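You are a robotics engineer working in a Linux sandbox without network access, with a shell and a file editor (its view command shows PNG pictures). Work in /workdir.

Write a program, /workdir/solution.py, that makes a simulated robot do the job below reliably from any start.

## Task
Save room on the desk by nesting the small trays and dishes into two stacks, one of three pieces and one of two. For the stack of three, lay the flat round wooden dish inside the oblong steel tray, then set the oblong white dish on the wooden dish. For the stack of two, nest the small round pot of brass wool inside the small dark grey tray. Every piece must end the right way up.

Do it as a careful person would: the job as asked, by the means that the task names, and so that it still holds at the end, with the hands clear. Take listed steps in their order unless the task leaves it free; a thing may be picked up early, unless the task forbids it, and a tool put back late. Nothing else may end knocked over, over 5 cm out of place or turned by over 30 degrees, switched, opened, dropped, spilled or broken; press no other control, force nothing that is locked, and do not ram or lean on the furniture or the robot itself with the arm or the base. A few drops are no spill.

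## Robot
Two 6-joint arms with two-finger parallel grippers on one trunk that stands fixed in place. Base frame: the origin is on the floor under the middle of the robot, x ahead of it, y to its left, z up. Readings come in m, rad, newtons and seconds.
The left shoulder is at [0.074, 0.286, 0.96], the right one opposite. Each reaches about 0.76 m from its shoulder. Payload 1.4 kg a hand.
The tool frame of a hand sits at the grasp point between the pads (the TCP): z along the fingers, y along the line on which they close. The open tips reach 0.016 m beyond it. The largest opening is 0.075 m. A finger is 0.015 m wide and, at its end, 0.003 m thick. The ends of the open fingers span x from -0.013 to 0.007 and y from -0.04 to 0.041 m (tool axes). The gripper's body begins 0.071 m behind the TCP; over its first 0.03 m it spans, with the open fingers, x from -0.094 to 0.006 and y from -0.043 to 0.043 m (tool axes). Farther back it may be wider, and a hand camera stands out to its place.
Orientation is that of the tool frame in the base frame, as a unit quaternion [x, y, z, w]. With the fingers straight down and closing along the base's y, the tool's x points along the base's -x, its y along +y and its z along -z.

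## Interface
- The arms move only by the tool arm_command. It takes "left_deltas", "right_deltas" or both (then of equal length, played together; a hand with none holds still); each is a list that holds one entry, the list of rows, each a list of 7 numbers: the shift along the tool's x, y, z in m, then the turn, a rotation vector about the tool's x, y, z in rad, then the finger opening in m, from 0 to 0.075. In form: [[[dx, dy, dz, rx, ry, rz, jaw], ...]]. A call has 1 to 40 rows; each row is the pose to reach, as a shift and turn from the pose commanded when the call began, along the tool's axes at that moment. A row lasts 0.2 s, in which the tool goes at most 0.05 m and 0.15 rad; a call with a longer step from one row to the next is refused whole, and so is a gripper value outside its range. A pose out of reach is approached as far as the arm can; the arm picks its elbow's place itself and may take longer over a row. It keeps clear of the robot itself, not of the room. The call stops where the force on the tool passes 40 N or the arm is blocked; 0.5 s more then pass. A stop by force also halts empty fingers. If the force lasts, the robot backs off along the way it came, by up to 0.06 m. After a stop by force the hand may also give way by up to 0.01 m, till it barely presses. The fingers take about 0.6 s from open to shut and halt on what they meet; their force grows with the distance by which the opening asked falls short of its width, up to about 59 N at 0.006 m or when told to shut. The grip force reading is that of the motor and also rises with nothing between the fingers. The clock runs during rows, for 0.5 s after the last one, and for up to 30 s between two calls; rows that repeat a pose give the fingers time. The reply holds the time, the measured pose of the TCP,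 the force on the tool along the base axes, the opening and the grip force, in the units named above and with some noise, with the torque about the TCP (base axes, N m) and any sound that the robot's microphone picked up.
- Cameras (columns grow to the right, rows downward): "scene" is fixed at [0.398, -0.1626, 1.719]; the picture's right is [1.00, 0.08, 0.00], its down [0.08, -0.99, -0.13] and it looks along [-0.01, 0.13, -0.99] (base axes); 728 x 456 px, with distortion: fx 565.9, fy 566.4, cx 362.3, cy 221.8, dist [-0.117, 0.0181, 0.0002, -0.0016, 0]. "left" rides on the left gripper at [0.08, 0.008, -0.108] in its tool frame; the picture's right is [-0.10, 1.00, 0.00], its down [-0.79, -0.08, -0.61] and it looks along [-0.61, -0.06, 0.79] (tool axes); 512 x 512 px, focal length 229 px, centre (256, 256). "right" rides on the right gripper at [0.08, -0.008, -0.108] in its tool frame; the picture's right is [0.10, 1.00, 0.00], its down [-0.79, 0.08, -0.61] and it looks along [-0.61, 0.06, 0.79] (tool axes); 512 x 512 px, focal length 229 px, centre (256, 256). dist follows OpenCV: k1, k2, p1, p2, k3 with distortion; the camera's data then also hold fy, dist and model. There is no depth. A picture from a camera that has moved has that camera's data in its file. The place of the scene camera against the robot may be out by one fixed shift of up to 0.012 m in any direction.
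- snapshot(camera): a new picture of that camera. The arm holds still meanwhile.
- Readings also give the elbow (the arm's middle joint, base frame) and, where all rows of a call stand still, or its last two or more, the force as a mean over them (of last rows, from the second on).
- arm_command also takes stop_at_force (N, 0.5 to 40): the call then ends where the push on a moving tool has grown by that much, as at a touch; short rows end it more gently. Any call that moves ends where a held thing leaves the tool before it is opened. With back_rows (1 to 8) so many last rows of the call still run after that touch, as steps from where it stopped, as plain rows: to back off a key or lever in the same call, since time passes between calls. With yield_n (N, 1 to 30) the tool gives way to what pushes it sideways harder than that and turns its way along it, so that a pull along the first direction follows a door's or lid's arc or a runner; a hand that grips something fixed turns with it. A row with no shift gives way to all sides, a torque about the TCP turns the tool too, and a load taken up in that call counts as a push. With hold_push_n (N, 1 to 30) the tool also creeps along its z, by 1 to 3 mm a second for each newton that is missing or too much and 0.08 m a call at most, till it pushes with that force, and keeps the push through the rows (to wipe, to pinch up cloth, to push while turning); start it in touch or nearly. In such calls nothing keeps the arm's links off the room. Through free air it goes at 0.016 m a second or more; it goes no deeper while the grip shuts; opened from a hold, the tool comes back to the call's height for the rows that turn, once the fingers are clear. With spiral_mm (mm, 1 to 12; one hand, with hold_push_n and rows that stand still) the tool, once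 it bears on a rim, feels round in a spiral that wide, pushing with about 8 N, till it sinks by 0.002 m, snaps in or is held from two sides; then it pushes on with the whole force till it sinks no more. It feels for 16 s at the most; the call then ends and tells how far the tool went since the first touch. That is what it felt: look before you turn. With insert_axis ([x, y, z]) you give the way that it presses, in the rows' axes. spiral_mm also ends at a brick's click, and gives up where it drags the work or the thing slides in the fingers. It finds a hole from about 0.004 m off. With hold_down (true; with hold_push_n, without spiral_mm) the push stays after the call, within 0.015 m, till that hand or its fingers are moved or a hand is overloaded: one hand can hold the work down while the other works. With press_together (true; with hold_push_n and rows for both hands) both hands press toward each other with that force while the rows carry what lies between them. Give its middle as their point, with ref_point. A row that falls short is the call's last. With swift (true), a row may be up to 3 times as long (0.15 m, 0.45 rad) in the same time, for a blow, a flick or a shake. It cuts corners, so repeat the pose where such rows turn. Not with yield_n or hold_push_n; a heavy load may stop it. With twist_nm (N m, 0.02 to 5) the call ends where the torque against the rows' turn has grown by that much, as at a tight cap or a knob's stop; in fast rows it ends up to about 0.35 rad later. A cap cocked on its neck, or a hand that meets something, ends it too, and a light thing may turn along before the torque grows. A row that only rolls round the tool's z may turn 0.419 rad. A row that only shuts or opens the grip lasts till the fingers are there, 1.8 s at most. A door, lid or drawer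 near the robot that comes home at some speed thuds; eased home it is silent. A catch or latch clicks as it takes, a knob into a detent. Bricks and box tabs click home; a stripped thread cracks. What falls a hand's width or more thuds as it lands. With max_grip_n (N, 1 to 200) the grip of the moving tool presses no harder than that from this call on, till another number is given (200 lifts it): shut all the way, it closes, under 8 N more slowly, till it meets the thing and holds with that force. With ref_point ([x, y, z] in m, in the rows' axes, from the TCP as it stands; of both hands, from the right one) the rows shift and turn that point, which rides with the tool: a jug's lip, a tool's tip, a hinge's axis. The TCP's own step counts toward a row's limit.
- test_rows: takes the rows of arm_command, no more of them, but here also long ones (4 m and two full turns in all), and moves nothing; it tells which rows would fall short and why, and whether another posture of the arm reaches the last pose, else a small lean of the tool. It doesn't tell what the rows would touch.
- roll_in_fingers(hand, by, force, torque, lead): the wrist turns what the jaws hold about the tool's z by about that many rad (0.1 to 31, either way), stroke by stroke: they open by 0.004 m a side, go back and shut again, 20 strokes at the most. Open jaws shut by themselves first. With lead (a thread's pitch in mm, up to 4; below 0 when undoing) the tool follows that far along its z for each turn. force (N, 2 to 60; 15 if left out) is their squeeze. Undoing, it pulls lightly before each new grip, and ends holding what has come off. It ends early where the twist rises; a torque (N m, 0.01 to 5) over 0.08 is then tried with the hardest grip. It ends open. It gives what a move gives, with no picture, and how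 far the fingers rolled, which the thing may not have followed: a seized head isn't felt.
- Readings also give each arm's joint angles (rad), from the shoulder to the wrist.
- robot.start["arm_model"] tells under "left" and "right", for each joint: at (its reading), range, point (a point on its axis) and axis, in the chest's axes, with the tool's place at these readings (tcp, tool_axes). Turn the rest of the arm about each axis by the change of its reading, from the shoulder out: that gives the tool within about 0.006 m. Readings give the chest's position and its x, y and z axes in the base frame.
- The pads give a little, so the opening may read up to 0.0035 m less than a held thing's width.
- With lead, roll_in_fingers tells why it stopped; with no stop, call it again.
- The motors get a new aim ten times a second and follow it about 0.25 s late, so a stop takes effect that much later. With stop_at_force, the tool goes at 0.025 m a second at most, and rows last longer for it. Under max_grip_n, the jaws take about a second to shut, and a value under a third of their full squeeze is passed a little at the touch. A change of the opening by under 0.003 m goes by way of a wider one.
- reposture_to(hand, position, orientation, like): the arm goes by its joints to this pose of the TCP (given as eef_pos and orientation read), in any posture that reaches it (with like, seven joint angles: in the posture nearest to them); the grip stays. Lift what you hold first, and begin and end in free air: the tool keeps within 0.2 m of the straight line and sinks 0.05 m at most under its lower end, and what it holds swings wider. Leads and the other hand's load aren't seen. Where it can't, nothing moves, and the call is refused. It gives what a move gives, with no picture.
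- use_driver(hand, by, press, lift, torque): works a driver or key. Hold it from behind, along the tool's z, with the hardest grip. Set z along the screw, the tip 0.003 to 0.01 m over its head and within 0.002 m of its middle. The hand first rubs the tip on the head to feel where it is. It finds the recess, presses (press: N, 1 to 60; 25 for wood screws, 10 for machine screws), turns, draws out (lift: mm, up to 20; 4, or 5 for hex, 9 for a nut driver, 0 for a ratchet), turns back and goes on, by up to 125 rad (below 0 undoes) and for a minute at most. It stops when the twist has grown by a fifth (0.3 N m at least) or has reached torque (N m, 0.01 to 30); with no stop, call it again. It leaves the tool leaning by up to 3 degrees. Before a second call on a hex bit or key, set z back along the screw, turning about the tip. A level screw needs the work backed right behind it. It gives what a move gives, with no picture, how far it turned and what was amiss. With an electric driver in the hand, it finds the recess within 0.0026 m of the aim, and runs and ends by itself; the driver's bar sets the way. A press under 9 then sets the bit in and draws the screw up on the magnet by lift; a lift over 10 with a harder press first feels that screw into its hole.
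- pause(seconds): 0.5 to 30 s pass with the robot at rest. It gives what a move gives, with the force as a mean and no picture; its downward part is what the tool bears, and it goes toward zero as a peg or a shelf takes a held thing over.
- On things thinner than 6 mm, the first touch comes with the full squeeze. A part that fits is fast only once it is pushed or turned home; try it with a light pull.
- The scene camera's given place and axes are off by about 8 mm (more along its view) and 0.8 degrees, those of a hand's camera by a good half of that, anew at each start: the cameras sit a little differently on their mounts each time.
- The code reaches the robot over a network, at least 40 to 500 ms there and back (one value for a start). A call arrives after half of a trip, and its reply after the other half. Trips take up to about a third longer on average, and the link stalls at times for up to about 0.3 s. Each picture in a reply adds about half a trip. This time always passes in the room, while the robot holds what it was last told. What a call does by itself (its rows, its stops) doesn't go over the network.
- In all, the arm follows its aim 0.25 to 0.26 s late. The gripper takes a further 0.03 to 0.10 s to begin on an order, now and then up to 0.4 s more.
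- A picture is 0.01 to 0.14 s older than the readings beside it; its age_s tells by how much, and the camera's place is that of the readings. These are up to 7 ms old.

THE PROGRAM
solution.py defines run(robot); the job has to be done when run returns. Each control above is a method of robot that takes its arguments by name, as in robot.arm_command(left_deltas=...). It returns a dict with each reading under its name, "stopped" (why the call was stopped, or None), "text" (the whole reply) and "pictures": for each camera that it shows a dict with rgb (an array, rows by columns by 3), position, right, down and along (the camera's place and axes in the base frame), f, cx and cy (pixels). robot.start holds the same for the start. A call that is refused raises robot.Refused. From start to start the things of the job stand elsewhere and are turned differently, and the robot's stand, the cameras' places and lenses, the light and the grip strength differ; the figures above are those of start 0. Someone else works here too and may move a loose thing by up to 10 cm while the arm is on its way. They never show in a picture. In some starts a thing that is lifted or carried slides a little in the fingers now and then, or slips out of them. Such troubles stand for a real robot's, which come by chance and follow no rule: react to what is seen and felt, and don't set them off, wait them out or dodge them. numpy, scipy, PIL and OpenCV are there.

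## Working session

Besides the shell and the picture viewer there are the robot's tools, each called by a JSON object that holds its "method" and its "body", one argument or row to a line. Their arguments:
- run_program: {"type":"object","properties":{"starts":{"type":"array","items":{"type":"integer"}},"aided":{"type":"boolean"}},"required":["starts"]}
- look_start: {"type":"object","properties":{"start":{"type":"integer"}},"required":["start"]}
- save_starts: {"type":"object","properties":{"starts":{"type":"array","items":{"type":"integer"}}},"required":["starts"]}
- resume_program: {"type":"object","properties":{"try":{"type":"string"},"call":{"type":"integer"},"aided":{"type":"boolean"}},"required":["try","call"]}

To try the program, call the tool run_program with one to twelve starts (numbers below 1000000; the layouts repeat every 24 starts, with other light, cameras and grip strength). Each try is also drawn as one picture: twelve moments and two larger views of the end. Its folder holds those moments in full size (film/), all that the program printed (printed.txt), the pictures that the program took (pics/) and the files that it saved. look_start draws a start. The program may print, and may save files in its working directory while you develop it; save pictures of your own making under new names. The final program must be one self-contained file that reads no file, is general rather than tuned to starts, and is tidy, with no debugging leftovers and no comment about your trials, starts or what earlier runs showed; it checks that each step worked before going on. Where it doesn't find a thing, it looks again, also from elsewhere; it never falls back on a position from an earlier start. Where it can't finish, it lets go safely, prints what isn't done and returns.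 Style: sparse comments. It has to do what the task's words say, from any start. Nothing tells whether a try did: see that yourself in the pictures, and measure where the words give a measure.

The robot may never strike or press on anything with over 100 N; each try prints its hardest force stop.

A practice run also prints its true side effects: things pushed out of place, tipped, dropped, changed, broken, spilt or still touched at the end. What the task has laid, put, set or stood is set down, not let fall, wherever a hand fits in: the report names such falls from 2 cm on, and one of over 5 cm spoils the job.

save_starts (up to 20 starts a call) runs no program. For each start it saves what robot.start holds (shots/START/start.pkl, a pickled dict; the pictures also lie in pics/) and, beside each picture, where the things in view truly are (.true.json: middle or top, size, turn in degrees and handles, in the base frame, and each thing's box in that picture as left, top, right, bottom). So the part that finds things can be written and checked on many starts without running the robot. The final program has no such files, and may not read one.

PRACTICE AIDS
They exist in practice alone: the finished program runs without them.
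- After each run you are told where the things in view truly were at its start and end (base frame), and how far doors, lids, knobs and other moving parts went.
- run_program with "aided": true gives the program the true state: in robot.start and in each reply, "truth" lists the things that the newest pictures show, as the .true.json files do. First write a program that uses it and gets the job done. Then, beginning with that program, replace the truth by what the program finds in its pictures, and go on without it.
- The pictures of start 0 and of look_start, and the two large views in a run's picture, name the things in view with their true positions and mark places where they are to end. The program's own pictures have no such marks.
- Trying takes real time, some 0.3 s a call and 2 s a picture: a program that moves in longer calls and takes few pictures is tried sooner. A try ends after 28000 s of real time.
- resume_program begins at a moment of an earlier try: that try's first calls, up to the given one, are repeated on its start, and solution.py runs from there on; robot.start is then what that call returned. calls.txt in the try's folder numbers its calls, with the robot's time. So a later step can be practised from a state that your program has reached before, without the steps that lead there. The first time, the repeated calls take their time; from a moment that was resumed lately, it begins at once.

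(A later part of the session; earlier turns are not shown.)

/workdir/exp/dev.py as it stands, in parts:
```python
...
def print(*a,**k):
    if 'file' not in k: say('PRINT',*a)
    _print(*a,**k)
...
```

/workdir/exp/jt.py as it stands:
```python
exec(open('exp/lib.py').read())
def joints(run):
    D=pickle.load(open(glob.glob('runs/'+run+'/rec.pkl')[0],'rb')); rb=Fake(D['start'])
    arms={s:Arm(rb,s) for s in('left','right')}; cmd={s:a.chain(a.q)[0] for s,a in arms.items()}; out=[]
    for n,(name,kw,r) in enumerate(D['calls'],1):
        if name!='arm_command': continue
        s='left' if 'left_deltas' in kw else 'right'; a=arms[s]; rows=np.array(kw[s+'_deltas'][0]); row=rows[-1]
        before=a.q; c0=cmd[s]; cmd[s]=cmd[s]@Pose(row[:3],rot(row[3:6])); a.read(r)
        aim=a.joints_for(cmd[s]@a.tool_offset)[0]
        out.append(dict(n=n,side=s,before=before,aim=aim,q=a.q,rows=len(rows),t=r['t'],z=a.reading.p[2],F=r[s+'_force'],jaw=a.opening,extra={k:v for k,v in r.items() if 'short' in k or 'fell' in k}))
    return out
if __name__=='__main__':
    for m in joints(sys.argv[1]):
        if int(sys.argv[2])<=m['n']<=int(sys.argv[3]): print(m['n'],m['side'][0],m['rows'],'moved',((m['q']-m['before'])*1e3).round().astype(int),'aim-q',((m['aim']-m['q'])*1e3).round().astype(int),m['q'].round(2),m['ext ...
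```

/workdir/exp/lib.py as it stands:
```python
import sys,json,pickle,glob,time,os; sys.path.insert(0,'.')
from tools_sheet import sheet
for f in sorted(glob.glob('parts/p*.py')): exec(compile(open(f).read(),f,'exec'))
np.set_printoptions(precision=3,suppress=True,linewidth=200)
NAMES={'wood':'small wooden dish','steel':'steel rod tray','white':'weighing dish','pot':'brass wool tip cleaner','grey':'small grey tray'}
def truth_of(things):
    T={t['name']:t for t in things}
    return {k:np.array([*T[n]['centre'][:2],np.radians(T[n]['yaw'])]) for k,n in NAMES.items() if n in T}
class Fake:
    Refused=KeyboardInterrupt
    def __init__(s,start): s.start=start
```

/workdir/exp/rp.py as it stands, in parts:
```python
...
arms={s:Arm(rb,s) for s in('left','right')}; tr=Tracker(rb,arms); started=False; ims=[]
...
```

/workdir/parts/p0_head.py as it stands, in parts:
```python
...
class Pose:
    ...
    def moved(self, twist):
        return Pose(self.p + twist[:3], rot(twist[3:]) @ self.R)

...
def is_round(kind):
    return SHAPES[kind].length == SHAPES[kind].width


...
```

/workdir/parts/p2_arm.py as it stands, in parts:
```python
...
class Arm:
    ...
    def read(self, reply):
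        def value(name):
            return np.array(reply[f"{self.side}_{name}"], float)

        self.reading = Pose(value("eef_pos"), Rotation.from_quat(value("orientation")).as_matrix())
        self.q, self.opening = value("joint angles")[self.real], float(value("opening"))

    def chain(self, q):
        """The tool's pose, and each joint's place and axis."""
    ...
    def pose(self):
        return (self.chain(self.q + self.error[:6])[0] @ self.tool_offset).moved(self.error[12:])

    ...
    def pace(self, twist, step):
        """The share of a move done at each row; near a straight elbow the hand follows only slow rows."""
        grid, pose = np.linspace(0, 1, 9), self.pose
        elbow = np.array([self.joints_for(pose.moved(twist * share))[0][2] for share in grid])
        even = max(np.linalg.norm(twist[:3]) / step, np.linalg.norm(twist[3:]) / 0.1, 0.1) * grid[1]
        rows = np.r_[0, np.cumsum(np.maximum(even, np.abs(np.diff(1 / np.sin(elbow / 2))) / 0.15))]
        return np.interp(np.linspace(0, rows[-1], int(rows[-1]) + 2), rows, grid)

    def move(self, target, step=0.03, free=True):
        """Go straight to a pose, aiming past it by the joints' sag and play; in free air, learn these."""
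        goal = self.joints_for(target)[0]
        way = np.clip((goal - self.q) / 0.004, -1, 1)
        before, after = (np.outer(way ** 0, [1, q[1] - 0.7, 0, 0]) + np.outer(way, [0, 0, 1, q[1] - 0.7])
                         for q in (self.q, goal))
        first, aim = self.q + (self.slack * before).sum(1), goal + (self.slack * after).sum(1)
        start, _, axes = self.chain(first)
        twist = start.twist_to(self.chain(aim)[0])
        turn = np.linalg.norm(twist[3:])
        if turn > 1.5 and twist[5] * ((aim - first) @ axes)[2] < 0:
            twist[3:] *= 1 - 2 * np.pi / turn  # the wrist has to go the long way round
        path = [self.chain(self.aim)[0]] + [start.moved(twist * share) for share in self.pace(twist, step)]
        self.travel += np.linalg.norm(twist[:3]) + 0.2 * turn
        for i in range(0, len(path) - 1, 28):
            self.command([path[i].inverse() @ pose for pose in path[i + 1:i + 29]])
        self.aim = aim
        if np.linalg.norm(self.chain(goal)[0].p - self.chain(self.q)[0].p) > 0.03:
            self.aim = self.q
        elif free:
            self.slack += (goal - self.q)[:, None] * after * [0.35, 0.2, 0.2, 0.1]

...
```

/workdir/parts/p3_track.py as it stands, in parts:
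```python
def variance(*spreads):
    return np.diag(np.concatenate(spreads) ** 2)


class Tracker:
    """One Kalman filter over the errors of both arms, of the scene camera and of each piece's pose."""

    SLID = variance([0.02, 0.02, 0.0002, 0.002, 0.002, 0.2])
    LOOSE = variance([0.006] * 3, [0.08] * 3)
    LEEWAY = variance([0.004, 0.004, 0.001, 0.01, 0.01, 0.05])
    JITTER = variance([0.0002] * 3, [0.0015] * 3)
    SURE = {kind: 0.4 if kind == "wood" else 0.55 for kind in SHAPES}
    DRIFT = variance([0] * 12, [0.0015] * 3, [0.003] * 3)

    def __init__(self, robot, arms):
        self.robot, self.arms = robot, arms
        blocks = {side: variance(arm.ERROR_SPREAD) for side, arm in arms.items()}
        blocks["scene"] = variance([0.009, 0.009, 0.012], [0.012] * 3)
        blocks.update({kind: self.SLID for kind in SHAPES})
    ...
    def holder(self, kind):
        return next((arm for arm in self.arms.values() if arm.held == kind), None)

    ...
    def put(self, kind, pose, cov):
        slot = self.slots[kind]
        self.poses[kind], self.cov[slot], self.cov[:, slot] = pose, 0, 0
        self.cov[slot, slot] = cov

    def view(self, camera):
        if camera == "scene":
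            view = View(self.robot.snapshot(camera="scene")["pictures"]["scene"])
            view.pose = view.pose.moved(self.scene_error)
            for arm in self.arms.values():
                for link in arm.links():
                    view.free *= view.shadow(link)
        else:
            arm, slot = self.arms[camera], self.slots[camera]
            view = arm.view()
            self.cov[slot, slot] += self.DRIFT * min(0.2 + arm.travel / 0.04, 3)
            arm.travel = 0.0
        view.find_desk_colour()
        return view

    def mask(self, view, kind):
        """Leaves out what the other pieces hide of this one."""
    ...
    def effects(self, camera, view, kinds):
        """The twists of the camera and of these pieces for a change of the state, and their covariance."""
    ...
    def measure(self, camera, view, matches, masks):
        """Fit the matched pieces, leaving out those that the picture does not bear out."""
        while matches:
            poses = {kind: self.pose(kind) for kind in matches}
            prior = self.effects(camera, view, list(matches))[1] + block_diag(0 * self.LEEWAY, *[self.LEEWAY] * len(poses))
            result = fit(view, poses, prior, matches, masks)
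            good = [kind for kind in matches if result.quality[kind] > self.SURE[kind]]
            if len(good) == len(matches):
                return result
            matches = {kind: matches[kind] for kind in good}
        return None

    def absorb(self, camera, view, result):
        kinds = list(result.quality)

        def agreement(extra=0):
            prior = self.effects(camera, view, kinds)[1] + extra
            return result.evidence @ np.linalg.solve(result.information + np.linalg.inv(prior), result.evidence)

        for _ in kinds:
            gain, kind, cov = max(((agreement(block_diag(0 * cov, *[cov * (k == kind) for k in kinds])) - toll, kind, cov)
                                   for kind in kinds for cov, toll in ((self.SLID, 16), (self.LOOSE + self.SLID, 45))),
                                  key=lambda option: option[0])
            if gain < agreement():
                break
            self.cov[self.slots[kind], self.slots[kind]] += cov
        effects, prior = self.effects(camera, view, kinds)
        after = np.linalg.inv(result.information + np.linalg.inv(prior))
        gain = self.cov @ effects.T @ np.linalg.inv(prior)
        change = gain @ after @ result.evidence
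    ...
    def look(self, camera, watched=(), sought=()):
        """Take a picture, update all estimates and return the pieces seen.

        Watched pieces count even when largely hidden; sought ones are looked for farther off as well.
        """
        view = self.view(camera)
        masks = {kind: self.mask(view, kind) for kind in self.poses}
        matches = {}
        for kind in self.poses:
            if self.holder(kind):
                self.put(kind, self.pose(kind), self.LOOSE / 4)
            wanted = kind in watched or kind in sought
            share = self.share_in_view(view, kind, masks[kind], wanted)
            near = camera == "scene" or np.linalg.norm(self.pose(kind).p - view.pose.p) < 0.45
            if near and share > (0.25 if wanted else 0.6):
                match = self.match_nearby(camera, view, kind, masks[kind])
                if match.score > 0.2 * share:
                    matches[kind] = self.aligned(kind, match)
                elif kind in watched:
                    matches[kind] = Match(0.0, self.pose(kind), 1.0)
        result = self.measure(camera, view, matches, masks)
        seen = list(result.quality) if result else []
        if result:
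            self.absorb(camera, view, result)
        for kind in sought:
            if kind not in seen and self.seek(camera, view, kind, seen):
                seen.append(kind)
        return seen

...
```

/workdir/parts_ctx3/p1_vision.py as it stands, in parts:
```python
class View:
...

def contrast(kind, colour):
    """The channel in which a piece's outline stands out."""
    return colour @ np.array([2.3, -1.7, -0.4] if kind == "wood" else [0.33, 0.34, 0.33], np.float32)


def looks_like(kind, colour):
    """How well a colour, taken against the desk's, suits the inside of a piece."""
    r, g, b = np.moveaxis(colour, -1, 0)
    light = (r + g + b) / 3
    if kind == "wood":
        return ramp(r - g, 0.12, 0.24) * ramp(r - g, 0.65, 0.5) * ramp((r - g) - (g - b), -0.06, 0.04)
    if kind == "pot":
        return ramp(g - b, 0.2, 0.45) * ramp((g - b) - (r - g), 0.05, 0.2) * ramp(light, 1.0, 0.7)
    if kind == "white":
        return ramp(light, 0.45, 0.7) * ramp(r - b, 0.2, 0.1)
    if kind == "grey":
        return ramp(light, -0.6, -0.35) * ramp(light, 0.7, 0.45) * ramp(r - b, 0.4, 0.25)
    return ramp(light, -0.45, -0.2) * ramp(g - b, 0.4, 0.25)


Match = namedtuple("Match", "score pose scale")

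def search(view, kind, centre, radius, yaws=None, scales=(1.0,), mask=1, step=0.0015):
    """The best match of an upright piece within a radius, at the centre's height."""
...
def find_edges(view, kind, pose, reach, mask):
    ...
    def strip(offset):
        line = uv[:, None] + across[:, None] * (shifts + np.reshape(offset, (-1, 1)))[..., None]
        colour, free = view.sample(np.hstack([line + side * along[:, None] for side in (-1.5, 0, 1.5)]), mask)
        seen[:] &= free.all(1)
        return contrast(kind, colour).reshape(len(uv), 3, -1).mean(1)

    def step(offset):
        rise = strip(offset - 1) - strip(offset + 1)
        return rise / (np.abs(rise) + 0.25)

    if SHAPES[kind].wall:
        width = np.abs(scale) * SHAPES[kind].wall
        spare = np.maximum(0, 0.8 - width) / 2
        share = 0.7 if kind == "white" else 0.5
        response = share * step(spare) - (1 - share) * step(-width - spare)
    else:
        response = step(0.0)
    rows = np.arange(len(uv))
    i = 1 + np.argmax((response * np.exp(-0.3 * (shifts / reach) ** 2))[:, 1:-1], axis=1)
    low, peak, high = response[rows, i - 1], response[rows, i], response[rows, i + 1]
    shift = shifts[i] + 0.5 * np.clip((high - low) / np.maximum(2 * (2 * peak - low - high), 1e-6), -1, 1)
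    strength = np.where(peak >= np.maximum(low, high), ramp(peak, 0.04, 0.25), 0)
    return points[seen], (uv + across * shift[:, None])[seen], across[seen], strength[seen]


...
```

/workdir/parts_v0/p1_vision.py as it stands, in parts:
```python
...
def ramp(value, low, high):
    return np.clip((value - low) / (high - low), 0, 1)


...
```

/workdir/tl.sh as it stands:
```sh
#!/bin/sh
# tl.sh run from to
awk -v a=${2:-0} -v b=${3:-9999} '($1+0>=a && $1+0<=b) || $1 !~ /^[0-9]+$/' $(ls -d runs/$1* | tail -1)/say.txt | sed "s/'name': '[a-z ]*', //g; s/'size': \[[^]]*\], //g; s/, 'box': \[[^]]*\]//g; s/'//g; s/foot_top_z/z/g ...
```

```bash
cd /workdir && W=190 ./tl.sh 016_start6 72 200; grep -B4 -A3 "row 1" runs/016_start16/say.txt | cut -c1-170
```

```text
 72   move l to (528.9,73.4,120.5) err (1.1,-1.1,-1.1) (0.1,-0.3,-0.2) e0.83 F [0.9, -0.9, -1.8] open 75.1 
 73 look l pot|white q0.96 z14.5 l5.8 e(-0.4,-1.0,0.5)-0.7 T6|steel q0.80 z-0.2 l0.1 e(-0.3,-1.3,-0.2)0.2 T0|grey
 74   move l to (494.3,36.0,118.4) err (-0.9,-1.2,-2.6) (-0.3,0.4,-0.4) e1.01 F [7.1, -3.5, -0.1] open 75.1 
 75 look l pot|white q0.78 z14.6 l5.8 e(-0.4,-1.1,0.6)-0.7 T6|steel q0.76 z-0.2 l0.1 e(-0.4,-1.4,-0.2)0.1 T0
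 75 SEATED white (-4.7,-1.6,14.6) (5.8,0.5) yaw -0.8 true (4.2,1.4,14.0) tilt 6
 76   move l to (300.0,420.0,250.0) err (-3.4,-1.6,-2.1) (-0.1,0.7,0.6) e1.56 F [-0.7, -0.8, -2.1] open 75.1 
 77 look s pot q1.00 z-0.0 l0.1 e(-0.2,-1.8,-0.0) T0|white q0.99 z14.1 l5.9 e(-0.2,-1.4,0.1)-0.8 T6|steel MISSING|grey q1.00 z0.0 l0.0 e(-0.5,-2.6,0.0)-0.2 T0
 77 PLAN pot  right tilt 46 family 0 cost 2.77
 78 PLAN pot to spot (418.0,16.0) right tilt 15 family 0 cost 0.56
 78 PLAN pot from spot right tilt 46 family 0 cost 2.77
 79   move r to (448.4,-48.8,150.5) err (-3.0,-1.2,-5.5) (-0.1,1.0,-0.4) e2.03 F [-3.8, -2.3, -0.8] open 74.8 
 80 look r pot q0.97 z-0.0 l0.1 e(-0.2,-1.7,-0.0) T0|white q0.94 z14.2 l5.7 e(-0.2,-1.3,0.1)-0.8 T6|grey
 80 PLAN pot  right tilt 46 family 0 cost 2.68
 81   move r to (469.4,-35.0,91.2) err (1.1,-1.2,-0.9) (-0.3,0.4,-0.3) e2.00 F [-3.0, -3.1, 1.7] open 74.8 
 82 look r pot q0.95 z-0.0 l0.1 e(-0.2,-1.6,-0.0) T0|white q0.98 z14.3 l5.6 e(-0.3,-1.3,0.3)-0.8 T6|grey
 83   move r to (481.5,-27.2,57.3) err (0.9,-1.6,-0.5) (0.0,-0.2,-0.0) e1.98 F [-2.9, -2.8, 1.2] open 74.8 
 84 look r pot q0.78 z-0.0 l0.1 e(-0.2,-1.6,-0.0) T0
 85   move r to (486.9,-23.6,42.0) err (-0.4,-1.0,-0.1) (-0.2,0.1,0.1) e1.96 F [-2.6, -2.9, 2.2] open 74.8 
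 86   move r to (493.6,-19.3,23.4) err (0.7,-0.9,-0.4) (-0.1,0.0,0.1) e1.92 F [-0.2, -0.4, 1.3] open 74.8 contact
 87 look r pot q0.76 z-0.0 l0.1 e(-0.2,-1.6,-0.0) T0
 88   jaw r 0.0 -> 53.7 51.4 F [-2.6, -2.1, 2.0] z 22.4
 89   move r to (495.3,-20.4,56.5) err (-2.1,-1.7,-8.3) (-0.7,1.0,-0.1) e1.90 F [0.2, 0.3, -3.0] open 53.7 
 90   move r to (493.2,-22.1,57.3) err (-1.3,-1.6,-3.0) (-0.3,0.6,-0.0) e1.89 F [3.7, 2.1, -2.7] open 53.7 
 91 look r pot q0.70 z32.0 l1.7 e(1.2,-1.3,1.0) T2 grip(10.3,1.8,20.9)
 92   move r to (678.8,-56.0,56.0) err (-1.4,0.4,-1.8) (0.0,0.0,0.2) e0.85 F [-15.0, -6.1, 1.0] open 53.7 
 93 look r pot q0.67 z36.4 l2.0 e(0.1,4.7,2.4) T1 grip(9.1,6.5,20.7)|grey q0.83 z0.0 l0.0 e(-0.8,-3.1,0.0)-0.5 T0
 94   move r to (679.2,-61.6,45.7) err (-2.2,-0.7,-4.2) (-0.7,0.8,-0.2) e0.89 F [2.0, 1.6, -0.2] open 53.7 
 95 look r pot q0.74 z19.8 l1.1 e(-1.9,10.8,2.8) T0 grip(9.3,12.7,21.1)|grey q0.82 z0.0 l0.0 e(-0.8,-3.1,0.0)-0.4 T0
 96   move r to (681.4,-67.5,39.0) err (-0.7,0.2,-0.4) (-0.3,0.1,-0.1) e0.90 F [1.9, 1.7, 1.3] open 53.7 
 97 look r pot q0.68 z17.3 l0.7 e(-2.8,13.7,2.3) T1 grip(9.7,14.9,21.0)|grey q0.70 z0.0 l0.0 e(-0.8,-2.1,0.0)-0.4 T0
 98   move r to (682.3,-69.3,39.3) err (-1.2,-0.0,-1.9) (-0.0,0.5,-0.1) e0.92 F [7.7, 3.0, -3.3] open 53.7 
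 99 look r pot q0.65 z15.2 l0.9 e(-2.9,12.8,3.2) T1 grip(9.5,15.1,20.9)|grey q0.59 z0.0 l0.0 e(0.2,-1.1,0.0)0.5 T0
100   move r to (682.4,-69.2,24.3) err (5.7,4.5,11.7) (0.9,-1.7,-0.0) e0.89 F [-8.2, -3.2, 2.2] open 53.7 contact
101   move r to (682.4,-69.2,20.3) err (8.3,1.9,14.6) (0.8,-2.4,0.1) e0.90 F [0.7, 0.0, 4.1] open 53.7 contact
102 look r pot MISSING|grey q0.76 z0.0 l0.0 e(-1.8,-1.1,0.0)-0.5 T0
104 look r pot MISSING|grey q0.76 z0.0 l0.0 e(-2.8,-1.1,0.0)-0.5 T0
104 UNSEATED pot (-3.8,-9.8,15.6) (2.0,1.3)  true (15.6,-1.4,14.0) tilt 4
104 PRINT Setback: row 1 steps farther than a row can; nothing moved.
105   jaw r 61.7 -> 61.6 0.1 F [0.3, 0.4, 1.3] z 32.7
106   move r to (300.0,-450.0,230.0) err (1.2,-2.1,-1.8) (-0.0,-0.2,0.3) e1.61 F [-0.9, -0.3, -0.3] open 61.6 
107 look s pot q0.91 z12.7 l2.7 e(-3.2,4.4,3.7) T12|white q0.95 z14.5 l5.6 e(-0.7,2.4,0.5)-0.6 T6|steel MISSING|grey q0.95 z0.0 l0.0 e(-2.3,3.1,0.0)-0.2 T0
107 PLAN pot  right tilt 50 family 0 cost 2.99
108 PLAN pot to spot (418.0,20.0) right tilt 50 family 0 cost 2.93
108 PLAN pot from spot right tilt 50 family 0 cost 2.92
109   move r to (653.7,-90.7,115.5) err (6.3,4.3,9.8) (0.8,-2.0,-0.1) e1.26 F [-4.8, -1.0, 0.2] open 61.6 
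110 look r pot q0.55 z8.3 l1.9 e(-7.1,8.8,-0.8) T12|grey q0.80 z0.0 l0.0 e(-1.5,2.2,0.0)-0.2 T0
111   move r to (633.3,-49.0,123.8) err (3.5,0.6,6.8) (-0.1,-1.1,0.3) e1.36 F [2.7, 1.1, -1.0] open 61.6 
112 look r pot MISSING|white q0.89 z14.5 l5.7 e(0.1,1.5,0.5)-0.7 T6|grey q0.88 z0.0 l0.0 e(-1.4,1.9,0.0)-0.4 T0
113   move r to (691.4,-130.5,124.3) err (1.9,-2.0,4.3) (0.0,-0.4,0.1) e1.08 F [-13.2, -1.3, -0.4] open 61.6 
114 look r pot MISSING|grey q0.65 z0.0 l0.0 e(-1.4,1.8,0.0)-0.4 T0
114 SEATED pot (-7.9,3.2,7.5) (-0.0,-1.9)  true (17.0,-4.2,9.0) tilt 12
115   move r to (300.0,-450.0,230.0) err (0.1,1.7,-1.7) (0.5,0.3,-0.1) e1.60 F [1.5, 0.5, -1.0] open 61.6 
116 look s pot q0.90 z7.5 l1.9 e(-2.0,2.9,-1.5) T12|white q0.96 z14.6 l5.7 e(-0.0,1.5,0.6)-0.7 T6|steel MISSING|grey q0.95 z0.0 l0.0 e(-1.4,1.8,0.0)-0.4 T0
116 PRINT Both stacks are done.
 14   move r to (645.7,-186.6,12.0) err (2.0,-0.3,7.4) (0.1,-0.5,0.2) e0.76 F [-0.6, 0.4, -1.7] open 75.0 contact
 15   move r to (645.7,-186.6,9.6) err (2.2,1.4,6.7) (0.1,-0.5,0.3) e0.75 F [-5.9, -0.4, 4.0] open 75.0 contact
 16 look r wood q0.72 z0.0 l0.0 e(-10.3,1.5,0.5) T0
 17   jaw r 0.0 -> 55.7 59.0 F [-2.0, -1.1, 4.4] z 17.3
 17 PRINT Setback: row 1 steps farther than a row can; nothing moved.
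 18   jaw r 63.7 -> 63.9 0.0 F [-1.9, -0.1, 4.4] z 17.3
 19   move r to (300.0,-450.0,230.0) err (-2.5,2.3,-1.9) (0.2,0.6,-0.1) e1.54 F [3.6, -0.3, -1.2] open 63.9 
 20 look s wood q0.72 z1.7 l2.8 e(-11.4,-1.3,1.2) T0|pot q1.00 z-0.0 l0.0 e(-10.9,1.3,-0.0) T0|white q0.96 z-0.0 l0.0 e(-9.9,3.6,-0.0)-0.7 T0|steel q0.90 z0.0 l0.0 e(-7.5
```

```bash
cd /workdir && python exp/rp.py 016_start6 87 114 "SHOW=[91,93,95,110,112,114];BOX=(140,130,400,330);SCALE=0.5" | cut -c1-220
```

```text
87 r 0.1s [ 0.6 -0.8 -1.1] [0.1 0.  0. ] po 0.76(-0.2,-1.6,-0.0) 
91 r 0.2s [-0. -0.  0.] [ 0.  0. -0.] po 0.70(1.2,-1.3,1.0) 
   first fit {'pot': (np.float32(0.7), 0.14, np.float64(0.97))} [[-0.0, -0.0, -0.0, -0.0, 0.0, 0.0], [0.4, 0.2, 0.5, 9.5, 0.6, -0.8]]
93 r 0.4s [-6.   6.2  3.2] [-0.1  0.2 -0. ] po 0.67(0.1,4.7,2.4) gr 0.83(-0.8,-3.1,0.0,-0.5) 
   first fit {'pot': (np.float32(0.67), 0.0, 1.0), 'grey': (np.float32(0.83), 0.32, np.float64(0.97))} [[-2.7, 2.6, 3.4, -1.3, 2.8, -0.7], [-3.7, 7.5, 3.9, -27.2, 19.5, -0.6], [3.2, -4.0, -0.3, 3.0, -2.8, -4.8]]
95 r 0.4s [ 0.4 -0.1 -0.4] [ 0.   0.1 -0.1] po 0.74(-1.9,10.8,2.8) gr 0.82(-0.8,-3.1,0.0,-0.4) 
   first fit {'pot': (np.float32(0.74), 0.12, np.float64(0.97)), 'grey': (np.float32(0.82), 0.29, np.float64(1.03))} [[0.1, -0.0, -0.1, -0.3, 1.1, -0.2], [-2.4, 6.7, -0.7, 3.1, -3.7, -0.0], [-0.3, 0.1, 0.1, -0.5, -2.4, 3
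97 r 0.4s [ 0.7  0.8 -0.1] [-0.   0.1 -0.1] po 0.68(-2.8,13.7,2.3) gr 0.70(-0.8,-2.1,0.0,-0.4) 
99 r 0.4s [-0.6 -0.2 -1.1] [ 0.1 -0.   0.1] po 0.65(-2.9,12.8,3.2) gr 0.59(0.2,-1.1,0.0,0.5) 
102 r 0.2s [0.3 1.9 1.6] [-0.1  0.2 -0.1] gr 0.76(-1.8,-1.1,0.0,-0.5) MISS
104 r 0.1s [-0.   0.1 -0.1] [ 0.   0.1 -0. ] gr 0.76(-2.8,-1.1,0.0,-0.5) MISS
107 s 0.7s [0. 0. 0.] [0. 0. 0.] po 0.91(-3.2,4.4,3.7) wh 0.95(-0.7,2.4,0.5,-0.6) gr 0.95(-2.3,3.1,0.0,-0.2) MISS
110 r 0.3s [ 1.4 -2.4 -1.2] [-0.2 -0.1 -0. ] po 0.55(-8.5,8.6,-0.1) gr 0.74(-2.3,3.3,0.0,-0.2) 
   first fit {'pot': (np.float32(0.55), 0.26, np.float64(0.91)), 'grey': (np.float32(0.74), 0.16, np.float64(1.06))} [[1.4, -2.4, -0.2, -2.3, -1.8, -1.4], [-4.1, 4.3, -3.6, -66.4, 40.1, 0.1], [0.7, 1.4, 0.2, 0.6, 0.0, -3
112 r 0.6s [ 0.4  2.1 -3. ] [ 0.2  0.2 -0.3] wh 0.89(-0.8,2.5,0.5,-0.6) gr 0.93(-2.2,3.1,0.0,-0.3) MISS
   first fit {'pot': (np.float32(0.53), 0.27, np.float64(0.94)), 'white': (np.float32(0.94), 0.18, np.float64(0.94)), 'grey': (np.float32(0.88), 0.24, np.float64(1.03))} [[0.5, 0.9, -1.9, 1.8, 3.7, -0.2], [0.5, 1.8, -1.1
114 r 0.5s [-1.8  2.5  1.6] [0.  0.1 0.4] gr 0.73(-2.2,3.0,0.0,-0.4) MISS
   first fit {'pot': (np.float32(0.44), 0.0, 1.0), 'grey': (np.float32(0.56), 0.18, np.float64(1.03))} [[-0.4, 0.5, 2.2, 1.7, 0.9, 0.4], [-0.2, -0.0, -0.4, 0.4, -1.0, 0.1], [1.3, -1.5, -0.3, -0.1, -1.1, 1.0]]
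```

View /workdir/viz/a.jpg

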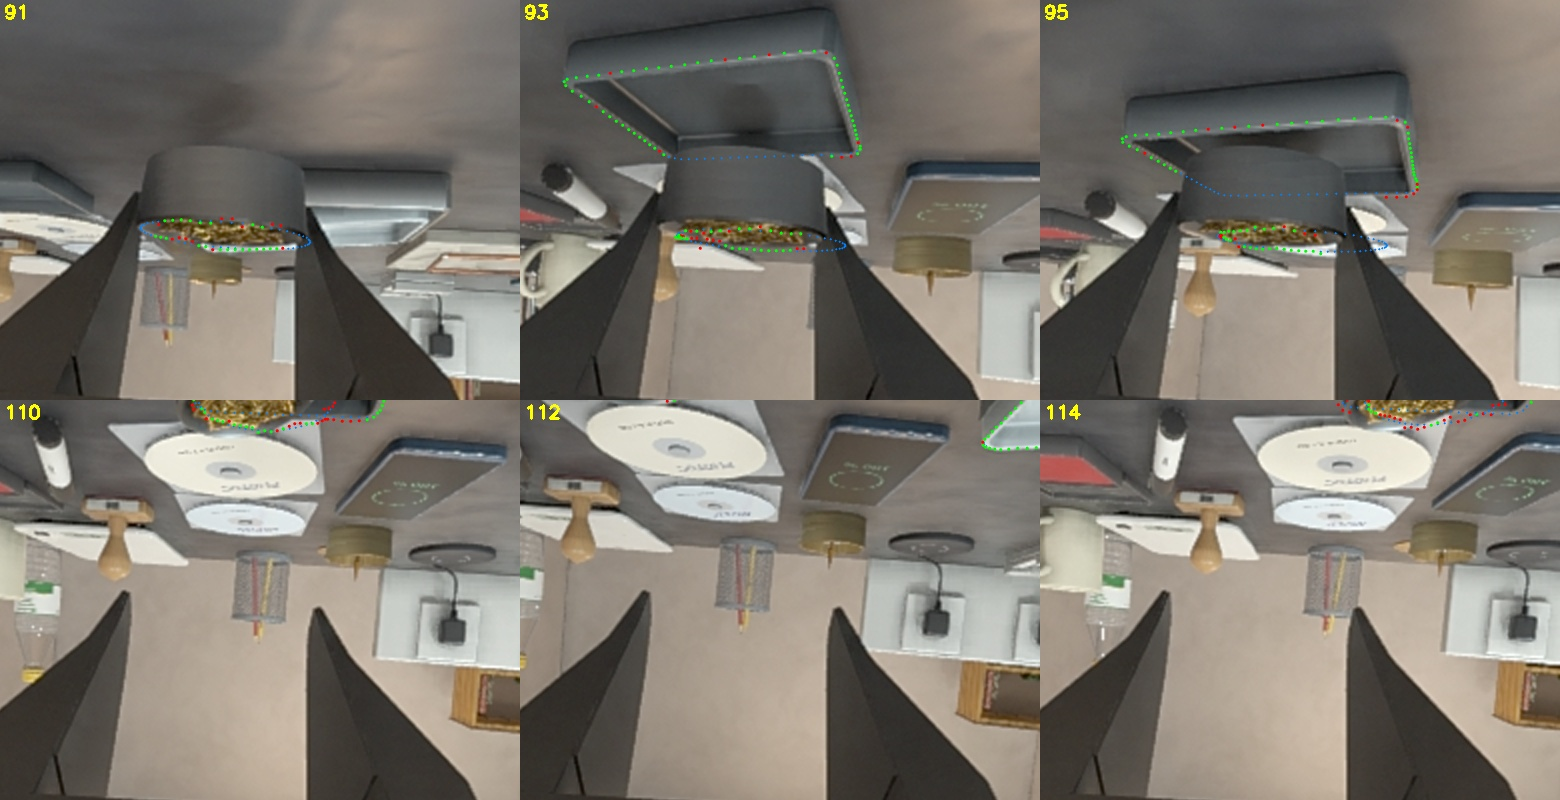

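```bash
cd /workdir && python - <<'E'
s=open('parts/p1_vision.py').read()
s=s.replace('''def contrast(kind, colour):
    """The channel in which a piece's outline stands out."""
    return colour @ np.array([2.3, -1.7, -0.4] if kind == "wood" else [0.33, 0.34, 0.33], np.float32)
''','''def contrast(kind, colour):
    """The channel in which a piece's outline stands out."""
    return colour @ np.array([2.3, -1.7, -0.4] if kind == "wood" else [0.33, 0.34, 0.33], np.float32)


def brassy(colour):
    r, g, b = np.moveaxis(colour, -1, 0)
    return ramp(g - b, 0.2, 0.45) * ramp((g - b) - (r - g), 0.05, 0.2)
''')
s=s.replace("return ramp(g - b, 0.2, 0.45) * ramp((g - b) - (r - g), 0.05, 0.2) * ramp(light, 1.0, 0.7)","return brassy(colour) * ramp(light, 1.0, 0.7)")
s=s.replace('''        return contrast(kind, colour).reshape(len(uv), 3, -1).mean(1)

    def step(offset):
        rise = strip(offset - 1) - strip(offset + 1)
        return rise / (np.abs(rise) + 0.25)
''','''        return colour.reshape(len(uv), 3, -1, 3).mean(1) - view.desk

    def step(offset):
        rise = contrast(kind, strip(offset - 1) - strip(offset + 1))
        return rise / (np.abs(rise) + 0.25)
''')
s=s.replace('''        response = share * step(spare) - (1 - share) * step(-width - spare)
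''','''        response = share * step(spare) - (1 - share) * step(-width - spare)
        if kind == "pot":
            wool = [brassy(strip(offset)) for offset in (1.0, -width / 2, -width - 1.5)]
            response = (response + POTW * (wool[2] - wool[1])) * (1 - wool[0]) * (1 - wool[1])
''')
s=s.replace("Match = namedtuple","POTW = 0.2\nMatch = namedtuple")
open('parts/p1_vision.py','w').write(s)

s=open('parts/p3_track.py').read()
s=s.replace('''    JITTER =''','''    GRIPPED = variance([0.003, 0.0006, 0.003], [0.015, 0.04, 0.015])
    JITTER =''')
s=s.replace('''            prior = self.effects(camera, view, list(matches))[1] + block_diag(0 * self.LEEWAY, *[self.LEEWAY] * len(poses))
''','''            leeway = [self.LEEWAY * (not self.holder(kind)) for kind in matches]
            prior = self.effects(camera, view, list(matches))[1] + block_diag(0 * self.LEEWAY, *leeway)
''')
s=s.replace('''        for _ in kinds:
            gain, kind, cov = max(((agreement(block_diag(0 * cov, *[cov * (k == kind) for k in kinds])) - toll, kind, cov)
                                   for kind in kinds for cov, toll''','''        loose = [kind for kind in kinds if not self.holder(kind)]
        for _ in loose:
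            gain, kind, cov = max(((agreement(block_diag(0 * cov, *[cov * (k == kind) for k in kinds])) - toll, kind, cov)
                                   for kind in loose for cov, toll''')
s=s.replace('''        view = self.view(camera)
        masks = {kind: self.mask(view, kind) for kind in self.poses}
        matches = {}
        for kind in self.poses:
            if self.holder(kind):
                self.put(kind, self.pose(kind), self.LOOSE / 4)
''','''        for arm in self.arms.values():
            if arm.held:
                if is_round(arm.held):
                    arm.grip.p[1] = 0.0
                axes = block_diag(arm.pose.R, arm.pose.R)
                self.put(arm.held, self.pose(arm.held), axes @ self.GRIPPED @ axes.T)
        view = self.view(camera)
        masks = {kind: self.mask(view, kind) for kind in self.poses}
        matches = {}
        for kind in self.poses:
''')
open('parts/p3_track.py','w').write(s)

s=open('parts/p2_arm.py').read()
s=s.replace('''        path = [self.chain(self.aim)[0]] + [start.moved(twist * share) for share in self.pace(twist, step)]
''','''        path = [self.chain(q)[0] for q in (self.aim, (self.aim + first) / 2)]
        path += [start.moved(twist * share) for share in self.pace(twist, step)]
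''')
open('parts/p2_arm.py','w').write(s)
E
cat > exp/pt.py <<'E'
import subprocess,re,sys
from concurrent.futures import ThreadPoolExecutor
def go(a):
    code,run,a,b=a
    o=subprocess.run(['python','exp/rp.py',run,str(a),str(b),code],capture_output=True,text=True); out=[]; ref=[0,0,0]
    for l in o.stdout.splitlines():
        m=re.search(r'po (\S+?)\((\S+)\)',l); n=re.search(r'gr (\S+?)\((\S+)\)',l)
        if n: ref=n.group(2).split(',')
        if m: out.append('%s%s:%s(%.0f,%.0f,%.0f)'%(*l.split()[:2],m.group(1)[1:],*[float(x)-float(y) for x,y in zip(m.group(2).split(','),ref)]))
        else: out.append('%s%s:-'%tuple(l.split()[:2]))
    return ' '.join(out)+o.stderr[-300:]
for code in sys.argv[1:]:
    print(code)
    for r in ThreadPoolExecutor(2).map(go,[(code,*r) for r in (('016_start6',77,116),('014_start3',75,108),('014_start13',144,158),('016_start13',75,111))]): print('  ',r)
E
python exp/pt.py "POTW=0" "POTW=0.2" "POTW=0.4"
```

```text
POTW=0
   77s:.00(0,1,-0) 80r:.97(0,1,-0) 82r:.93(0,1,-0) 84r:.75(0,1,-0) 87r:.75(0,1,-0) 91r:.57(2,0,1) 93r:- 95r:.62(2,1,2) 97r:- 99r:- 102r:- 104r:- 107s:.91(-1,1,4) 110r:.74(0,0,2) 112r:.77(1,1,1) 114r:.76(0,1,1) 116s:.96(0,0,2)
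   75s:.98(-0,1,0) 77r:.87(-0,0,-0) 79r:.97(-0,0,-0) 81r:.93(-0,0,-0) 84r:.64(-0,0,-0) 87r:.66(-0,-1,1) 89r:.71(-1,-1,1) 91r:.76(-1,-1,1) 95r:.89(-1,-1,1) 99r:.79(-1,1,1) 104r:.98(-1,1,0) 106r:.97(-1,1,0) 108s:.95(-0,1,0)
   144s:.98(-1,-1,2) 146r:.98(-0,-0,1) 148r:.92(0,0,1) 150r:.75(1,0,0) 153r:.63(1,0,0) 156r:.75(-1,0,3) 158r:.91(-1,-0,3)
   75l:.95(-0,0,0) 77l:- 79s:.00(-0,0,0) 81r:.90(-0,0,0) 83r:.94(-0,0,0) 85r:.73(-0,0,0) 88r:.66(-0,0,0) 93r:.66(-2,-1,2) 95r:.94(-1,0,2) 97r:.71(-2,-0,2) 100r:.76(-2,0,2) 103r:.84(-2,0,3) 107r:.00(-1,0,1) 109r:.75(0,0,-0) 111s:.00(-0,0,-0)
POTW=0.2
   77s:.98(0,1,-0) 80r:.98(0,1,-0) 82r:.00(0,1,-0) 84r:.76(0,1,-0) 87r:.86(0,1,-0) 91r:.74(2,-0,1) 93r:.55(2,1,0) 95r:.76(2,1,2) 97r:- 99r:- 102r:- 104r:- 107s:.82(-1,2,4) 110r:- 112r:.70(0,0,1) 114r:.72(0,0,0) 116s:.97(0,0,0)
   75s:.93(-0,1,0) 77r:.85(-0,0,-0) 79r:.87(-0,0,-0) 81r:.87(-0,0,-0) 84r:.65(-0,0,-0) 87r:.63(-1,-1,1) 89r:.76(-1,-1,1) 91r:.75(-1,-1,1) 95r:.77(-1,-1,1) 99r:.74(-1,1,0) 104r:.93(-0,1,0) 106r:.85(-1,1,1) 108s:.95(-0,1,0)
   144s:.98(-1,-1,2) 146r:.97(-0,0,1) 148r:.91(0,0,1) 150r:.75(1,0,0) 153r:.65(1,0,0) 156r:.81(-1,0,3) 158r:.97(-1,-0,3)
   75l:.87(-0,0,0) 77l:- 79s:.98(-0,0,0) 81r:.00(-0,0,0) 83r:.89(-0,0,0) 85r:.72(-0,0,0) 88r:.64(-0,0,0) 93r:.65(-2,-1,2) 95r:.94(-1,0,2) 97r:.64(-2,-0,2) 100r:.68(-1,0,2) 103r:.85(-2,1,3) 107r:.98(-1,0,1) 109r:.80(0,1,-0) 111s:.97(-0,0,0)
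POTW=0.4
   77s:.98(0,1,-0) 80r:.97(0,1,-0) 82r:.97(0,1,-0) 84r:.79(0,1,-0) 87r:.80(0,1,-0) 91r:.78(2,0,1) 93r:.73(2,1,0) 95r:.74(2,1,2) 97r:- 99r:- 102r:- 104r:- 107s:.75(-1,2,4) 110r:.64(-1,2,1) 112r:.61(-1,3,-0) 114r:.61(-2,3,-0) 116s:.95(-1,2,0)
   75s:.97(-0,0,0) 77r:.95(-0,0,-0) 79r:.90(-0,0,-0) 81r:.88(-0,0,-0) 84r:.72(-0,0,-0) 87r:.67(-1,-2,2) 89r:.76(-1,-1,1) 91r:.78(-1,-1,1) 95r:.84(-1,-1,1) 99r:.76(-1,1,1) 104r:.93(-0,1,0) 106r:.87(-1,1,1) 108s:.93(-0,1,0)
   144s:.97(-1,-1,1) 146r:.98(-0,0,1) 148r:.92(0,0,1) 150r:.77(1,0,0) 153r:.64(1,0,0) 156r:.84(-1,0,3) 158r:.91(-1,-0,3)
   75l:.90(-0,0,0) 77l:- 79s:.95(-0,0,0) 81r:.95(-0,0,0) 83r:.92(-0,0,0) 85r:.73(-0,0,0) 88r:.73(-0,0,0) 93r:.72(-1,-1,-0) 95r:.00(-1,0,2) 97r:.70(-2,-0,2) 100r:.70(-1,0,2) 103r:.74(-2,1,3) 107r:.93(-1,0,1) 109r:.80(0,1,-0) 111s:.97(-0,0,0)
```

```bash
cd /workdir && python - <<'E'
s=open('parts/p1_vision.py').read()
s=s.replace('''            wool = [brassy(strip(offset)) for offset in (1.0, -width / 2, -width - 1.5)]
            response = (response + POTW * (wool[2] - wool[1])) * (1 - wool[0]) * (1 - wool[1])
''','''            response *= (1 - brassy(strip(1.0))) * (1 - brassy(strip(-width / 2)))
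''').replace("POTW = 0.2\n","")
open('parts/p1_vision.py','w').write(s)
E
W=180 ./tl.sh 016_start16 124 148 | sed 's/white q[^|]*|//';  W=180 ./tl.sh 016_start0 92 114 | sed 's/white q[^|]*|//'
```

```text
124 look r pot q0.75 z33.5 l0.7 e(-9.3,-0.5,1.5) T0 grip(6.3,0.9,20.9)
125   move r to (539.6,-13.0,55.4) err (-2.8,2.0,-1.3) (-0.0,0.3,0.2) e0.89 F [-6.7, -3.2, -0.5] open 53.9 
126 look r pot q0.64 z30.1 l0.6 e(-7.8,0.6,0.1) T1 grip(6.2,0.3,20.4)|grey q0.84 z-0.2 l0.1 e(-9.2,-0.3,-0.2)0.4 T0
127   move r to (539.8,-12.5,45.9) err (0.0,0.9,-0.2) (-0.1,0.3,0.0) e0.87 F [-5.0, -1.3, 0.1] open 53.9 
128 look r pot q0.70 z24.2 l0.7 e(-7.1,0.5,-0.8) T2 grip(6.3,0.7,20.7)|grey q0.86 z-0.2 l0.1 e(-9.2,-0.3,-0.2)0.5 T0
129   move r to (539.7,-12.9,39.3) err (-2.0,-0.5,-1.2) (-0.2,0.4,0.1) e0.91 F [3.9, 3.0, -1.5] open 53.9 
130   move r to (539.7,-12.9,39.3) err (-0.1,0.3,-0.2) (0.1,0.0,-0.1) e0.91 F [-0.3, 0.0, -1.0] open 53.9 
131 look r pot q0.62 z19.2 l0.6 e(-9.5,0.7,1.2) T1 grip(6.1,1.1,20.6)|grey q0.88 z-0.2 l0.1 e(-9.2,-0.3,-0.2)0.5 T0
132   move r to (539.9,-13.1,39.1) err (-0.2,1.3,1.6) (0.3,-0.1,0.0) e0.89 F [-0.2, -0.1, -0.6] open 53.9 
133 look r pot q0.66 z19.0 l1.5 e(-8.3,1.1,1.0) T1 grip(6.0,1.8,20.2)|grey q0.86 z-0.2 l0.1 e(-9.2,-0.3,-0.2)0.5 T0
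134   move r to (540.3,-13.2,23.8) err (2.9,0.5,2.5) (0.2,-0.8,-0.2) e0.88 F [-6.5, -3.4, 1.0] open 53.9 contact
135   move r to (540.3,-13.2,21.3) err (3.9,-0.0,4.5) (0.4,-0.8,-0.1) e0.88 F [-3.6, -1.4, 1.3] open 53.9 contact
136   move r to (540.3,-13.2,19.8) err (3.6,1.4,6.4) (0.3,-1.0,0.0) e0.89 F [6.1, 2.7, 1.7] open 53.9 contact
137 look r pot q0.74 z4.7 l1.1 e(-9.7,1.3,-0.3) T2 grip(6.2,1.0,20.6)|grey q0.91 z-0.2 l0.1 e(-11.2,-0.3,-0.2)-0.5 T0
137 SEATED pot (2.7,-3.8,4.7) (0.7,-0.8)  true (0.5,-3.6,5.0) tilt 2
138   jaw r 61.9 -> 61.7 0.1 F [-8.8, -5.6, 2.2] z 23.5
139   move r to (543.2,-15.8,58.5) err (2.9,0.6,5.1) (0.4,-0.9,-0.1) e0.83 F [5.9, 3.5, -2.1] open 61.7 
140   move r to (535.7,-20.6,110.7) err (-0.1,-1.9,-1.3) (0.0,0.0,-0.1) e0.86 F [0.1, -0.1, -1.7] open 74.6 
141 look r pot q0.98 z3.3 l0.6 e(-8.5,-0.3,-0.7) T0|grey MISSING
142   move r to (509.3,22.3,108.1) err (-0.8,-0.5,1.9) (0.2,-0.2,0.4) e0.87 F [-4.8, -3.0, -0.1] open 74.6 
143 look r pot q0.92 z3.0 l0.6 e(-8.5,-0.1,-1.0) T0|grey q0.94 z-0.2 l0.1 e(-9.7,0.1,-0.2)-0.4 T0
143 SEATED pot (-2.0,-2.7,3.0) (-0.6,0.1)  true (-2.5,-1.7,4.0) tilt 0
144   move r to (300.0,-450.0,230.0) err (0.1,0.6,2.9) (0.1,0.1,-0.1) e1.50 F [-6.0, 4.8, -2.5] open 74.6 
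145 look s pot q1.00 z3.6 l0.9 e(-9.0,-0.8,-0.4) T0|steel MISSING|grey q0.94 z-0.2 l0.1 e(-9.6,-0.4,-0.2)-0.3 T0
145 PRINT Both stacks are done.
 92   move r to (451.9,-176.9,61.2) err (-1.1,-0.4,-2.2) (-0.4,0.7,0.0) e1.90 F [0.5, -0.1, -3.8] open 54.6 
 93 look r pot q0.80 z32.3 l2.7 e(-4.1,-1.1,0.3) T2 grip(8.0,0.0,25.5)|grey
 94   move r to (583.9,-113.2,60.2) err (-1.8,-1.2,0.8) (-0.0,0.1,-0.2) e1.00 F [-4.1, -1.7, -0.2] open 54.6 
 95 look r pot q0.97 z35.7 l1.7 e(-4.1,-0.8,1.7) T0 grip(7.6,0.2,24.2)|grey q0.96 z0.1 l0.0 e(-4.2,-1.7,0.1)-0.4 T0
 96   move r to (584.9,-112.9,50.0) err (-0.5,-1.3,-0.4) (0.2,-0.0,0.2) e0.94 F [-5.0, -1.9, -0.1] open 54.6 
 97 look r pot q0.88 z24.7 l0.2 e(-3.8,-1.0,1.7) T2 grip(7.6,0.2,24.0)|grey q0.92 z0.1 l0.0 e(-4.2,-1.7,0.1)-0.4 T0
 98   move r to (585.0,-112.9,42.9) err (2.8,0.7,3.5) (0.3,-0.7,0.1) e0.92 F [-3.0, -2.2, -0.8] open 54.6 
 99   move r to (585.0,-112.9,42.9) err (-5.1,-1.0,-7.9) (-0.6,1.4,0.2) e0.92 F [1.9, -0.2, -0.1] open 54.6 
100   move r to (585.0,-112.9,42.9) err (-1.9,-0.8,3.0) (-0.1,0.0,-0.1) e0.94 F [11.4, 4.6, -3.4] open 54.6 
101   move r to (585.0,-112.9,42.9) err (1.0,0.4,3.8) (0.1,-0.5,-0.0) e0.93 F [-7.5, -2.8, 0.1] open 54.6 
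102 look r pot q0.88 z21.9 l0.5 e(-4.2,-0.9,1.9) T1 grip(7.6,0.2,23.9)|grey q0.94 z0.1 l0.0 e(-4.2,-1.7,0.1)-0.3 T0
103   move r to (585.1,-112.8,27.8) err (1.9,0.1,3.0) (0.1,-0.5,-0.2) e0.95 F [-0.3, 0.1, 2.5] open 54.6 contact
104   move r to (585.1,-112.8,24.8) err (4.1,1.9,5.7) (0.3,-1.2,-0.0) e0.95 F [1.4, 0.0, 3.1] open 54.6 contact
105   move r to (585.1,-112.8,23.8) err (4.5,1.5,6.7) (0.3,-1.2,-0.1) e0.95 F [-2.0, -1.7, 2.1] open 54.6 contact
106 look r pot q0.92 z5.8 l0.9 e(-4.8,0.1,1.8) T1 grip(7.9,0.9,24.3)|grey q0.88 z0.1 l0.0 e(-4.2,-1.7,0.1)-0.3 T0
106 SEATED pot (5.3,-0.5,5.8) (0.4,0.8)  true (-4.6,2.3,4.0) tilt 1
107   jaw r 62.6 -> 62.8 0.0 F [-2.6, -0.2, 0.4] z 27.0
108   move r to (587.1,-111.6,62.0) err (5.3,2.2,8.6) (0.5,-1.6,0.1) e0.89 F [-0.3, -0.5, -2.0] open 62.8 
109   move r to (581.0,-113.0,117.5) err (-0.0,0.1,0.8) (-0.0,-0.0,0.1) e0.89 F [2.9, 0.0, -1.1] open 74.8 
110 look r pot q0.98 z4.2 l0.9 e(-5.0,0.2,0.2) T0|grey q0.88 z0.1 l0.0 e(-5.1,-0.7,0.1)0.1 T0
111   move r to (597.5,-159.6,117.7) err (2.9,0.9,2.6) (-0.1,-0.8,-0.5) e0.86 F [-8.6, -2.2, -0.5] open 74.8 
112 look r pot q0.92 z2.9 l0.7 e(-4.5,0.2,-1.2) T0|grey q0.88 z0.1 l0.0 e(-5.5,-0.9,0.1)0.2 T0
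112 SEATED pot (4.8,-2.1,2.9) (-0.7,-0.1)  true (-3.5,2.2,4.0) tilt 0
113   move r to (300.0,-450.0,230.0) err (-1.5,1.5,-3.3) (0.7,0.8,-0.2) e1.58 F [-0.7, 0.8, -2.5] open 74.8 
114 look s pot q0.98 z3.3 l1.0 e(-3.9,-1.0,-0.7) T0|steel MISSING|grey q0.94 z0.1 l0.0 e(-4.4,-1.9,0.1)0.3 T0
114 PRINT Both stacks are done.
```

```bash
cd /workdir && python exp/jt.py 016_start0 92 109; python exp/jt.py 016_start16 125 140
```

```text
92 r 3 moved [  0  -3 -13  26   0   0] aim-q [  0 -20  -8  -1   1   0] [ 0.31  0.52  1.9   0.29  1.59 -0.05] 
94 r 9 moved [  35  502 -898  353    5   10] aim-q [  3  15 -24   4   0   1] [ 0.35  1.03  1.    0.64  1.59 -0.04] 
96 r 4 moved [  4  53 -69  40  -1  -2] aim-q [  5  19 -32  14   7   2] [ 0.35  1.08  0.94  0.68  1.59 -0.04] 
98 r 3 moved [  2  17 -15  -9   1   0] aim-q [  4  17 -20  -1   8   6] [ 0.35  1.1   0.92  0.67  1.59 -0.04] 
99 r 3 moved [ 3 18  3 17  4  0] aim-q [ 0  3 -6  0  4  7] [ 0.36  1.11  0.92  0.69  1.6  -0.04] 
100 r 3 moved [ -2 -30  21 -15   2   4] aim-q [  0 -16 -15  -4   2   3] [ 0.35  1.08  0.94  0.67  1.6  -0.04] 
101 r 3 moved [  0   5 -14  -2   1   0] aim-q [  0  20 -27   0  -2   1] [ 0.35  1.09  0.93  0.67  1.6  -0.04] 
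103 r 5 moved [ -1  25  18 -42   0   0] aim-q [-1 22 -8  2 -4 -1] [ 0.35  1.11  0.95  0.63  1.6  -0.04] 
104 r 3 moved [  1   0   3 -17   0   0] aim-q [ 0 26 -4  9 -3 -3] [ 0.35  1.11  0.95  0.61  1.6  -0.04] 
105 r 4 moved [ 0  0 -2  0  0  0] aim-q [ -2  27 -12  15  -3   0] [ 0.35  1.11  0.95  0.61  1.6  -0.04] 
107 r 2 moved [-1  8  0  5 -1  0] aim-q [ -1  19 -12  10  -2   0] [ 0.35  1.12  0.95  0.62  1.6  -0.04] 
108 r 5 moved [  1 -54 -62  89   1   0] aim-q [  0 -11 -20  15   1   2] [ 0.35  1.07  0.89  0.71  1.6  -0.04] 
109 r 4 moved [   0 -105    5   99    0    0] aim-q [  2 -10  -2   7   2   3] [ 0.35  0.96  0.89  0.81  1.6  -0.04] 
125 r 6 moved [ 207  101 -197  101    5    0] aim-q [ -2  11 -13   3   5   1] [ 0.53  1.1   0.89  0.7   1.55 -0.  ] 
127 r 3 moved [ -5  23 -24  17  -1   4] aim-q [ -5   0   5 -10   0   0] [0.53 1.12 0.87 0.72 1.55 0.  ] 
129 r 3 moved [ -3  -9  47 -40   1   0] aim-q [ -6 -30   8 -17   5  -4] [0.52 1.11 0.91 0.68 1.55 0.  ] 
130 r 3 moved [ 0 -2  0 -9  0  0] aim-q [ -4 -13  -1  -9   4  -1] [0.52 1.11 0.91 0.67 1.55 0.  ] 
132 r 3 moved [  0  12 -25  14   4  -5] aim-q [-4 11 -9  0  7 -7] [ 0.52  1.12  0.89  0.68  1.56 -0.  ] 
134 r 5 moved [  5  32  -7 -22  26  -4] aim-q [ 1 10 -4 -1  3 -5] [ 0.53  1.15  0.88  0.66  1.58 -0.01] 
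135 r 3 moved [-2  0  0 -2 -3 -3] aim-q [-1 17 -4  6 -3 -2] [ 0.53  1.15  0.88  0.66  1.58 -0.01] 
136 r 3 moved [ 2 -2  4 -5  1  0] aim-q [ 0 19  2  6  1 -1] [ 0.53  1.15  0.88  0.65  1.58 -0.01] 
138 r 2 moved [-2  2  3  3  4 -2] aim-q [ 2 17 -1  3 -3  1] [ 0.53  1.15  0.89  0.66  1.58 -0.01] 
139 r 5 moved [ -2 -51 -57  93   0  -2] aim-q [ -1 -18  -7   5   3   0] [ 0.52  1.1   0.83  0.75  1.58 -0.01] 
140 r 4 moved [  -1 -112   29   82    0    0] aim-q [  1 -11 -15  13   4   0] [ 0.52  0.99  0.86  0.83  1.58 -0.01] 
```

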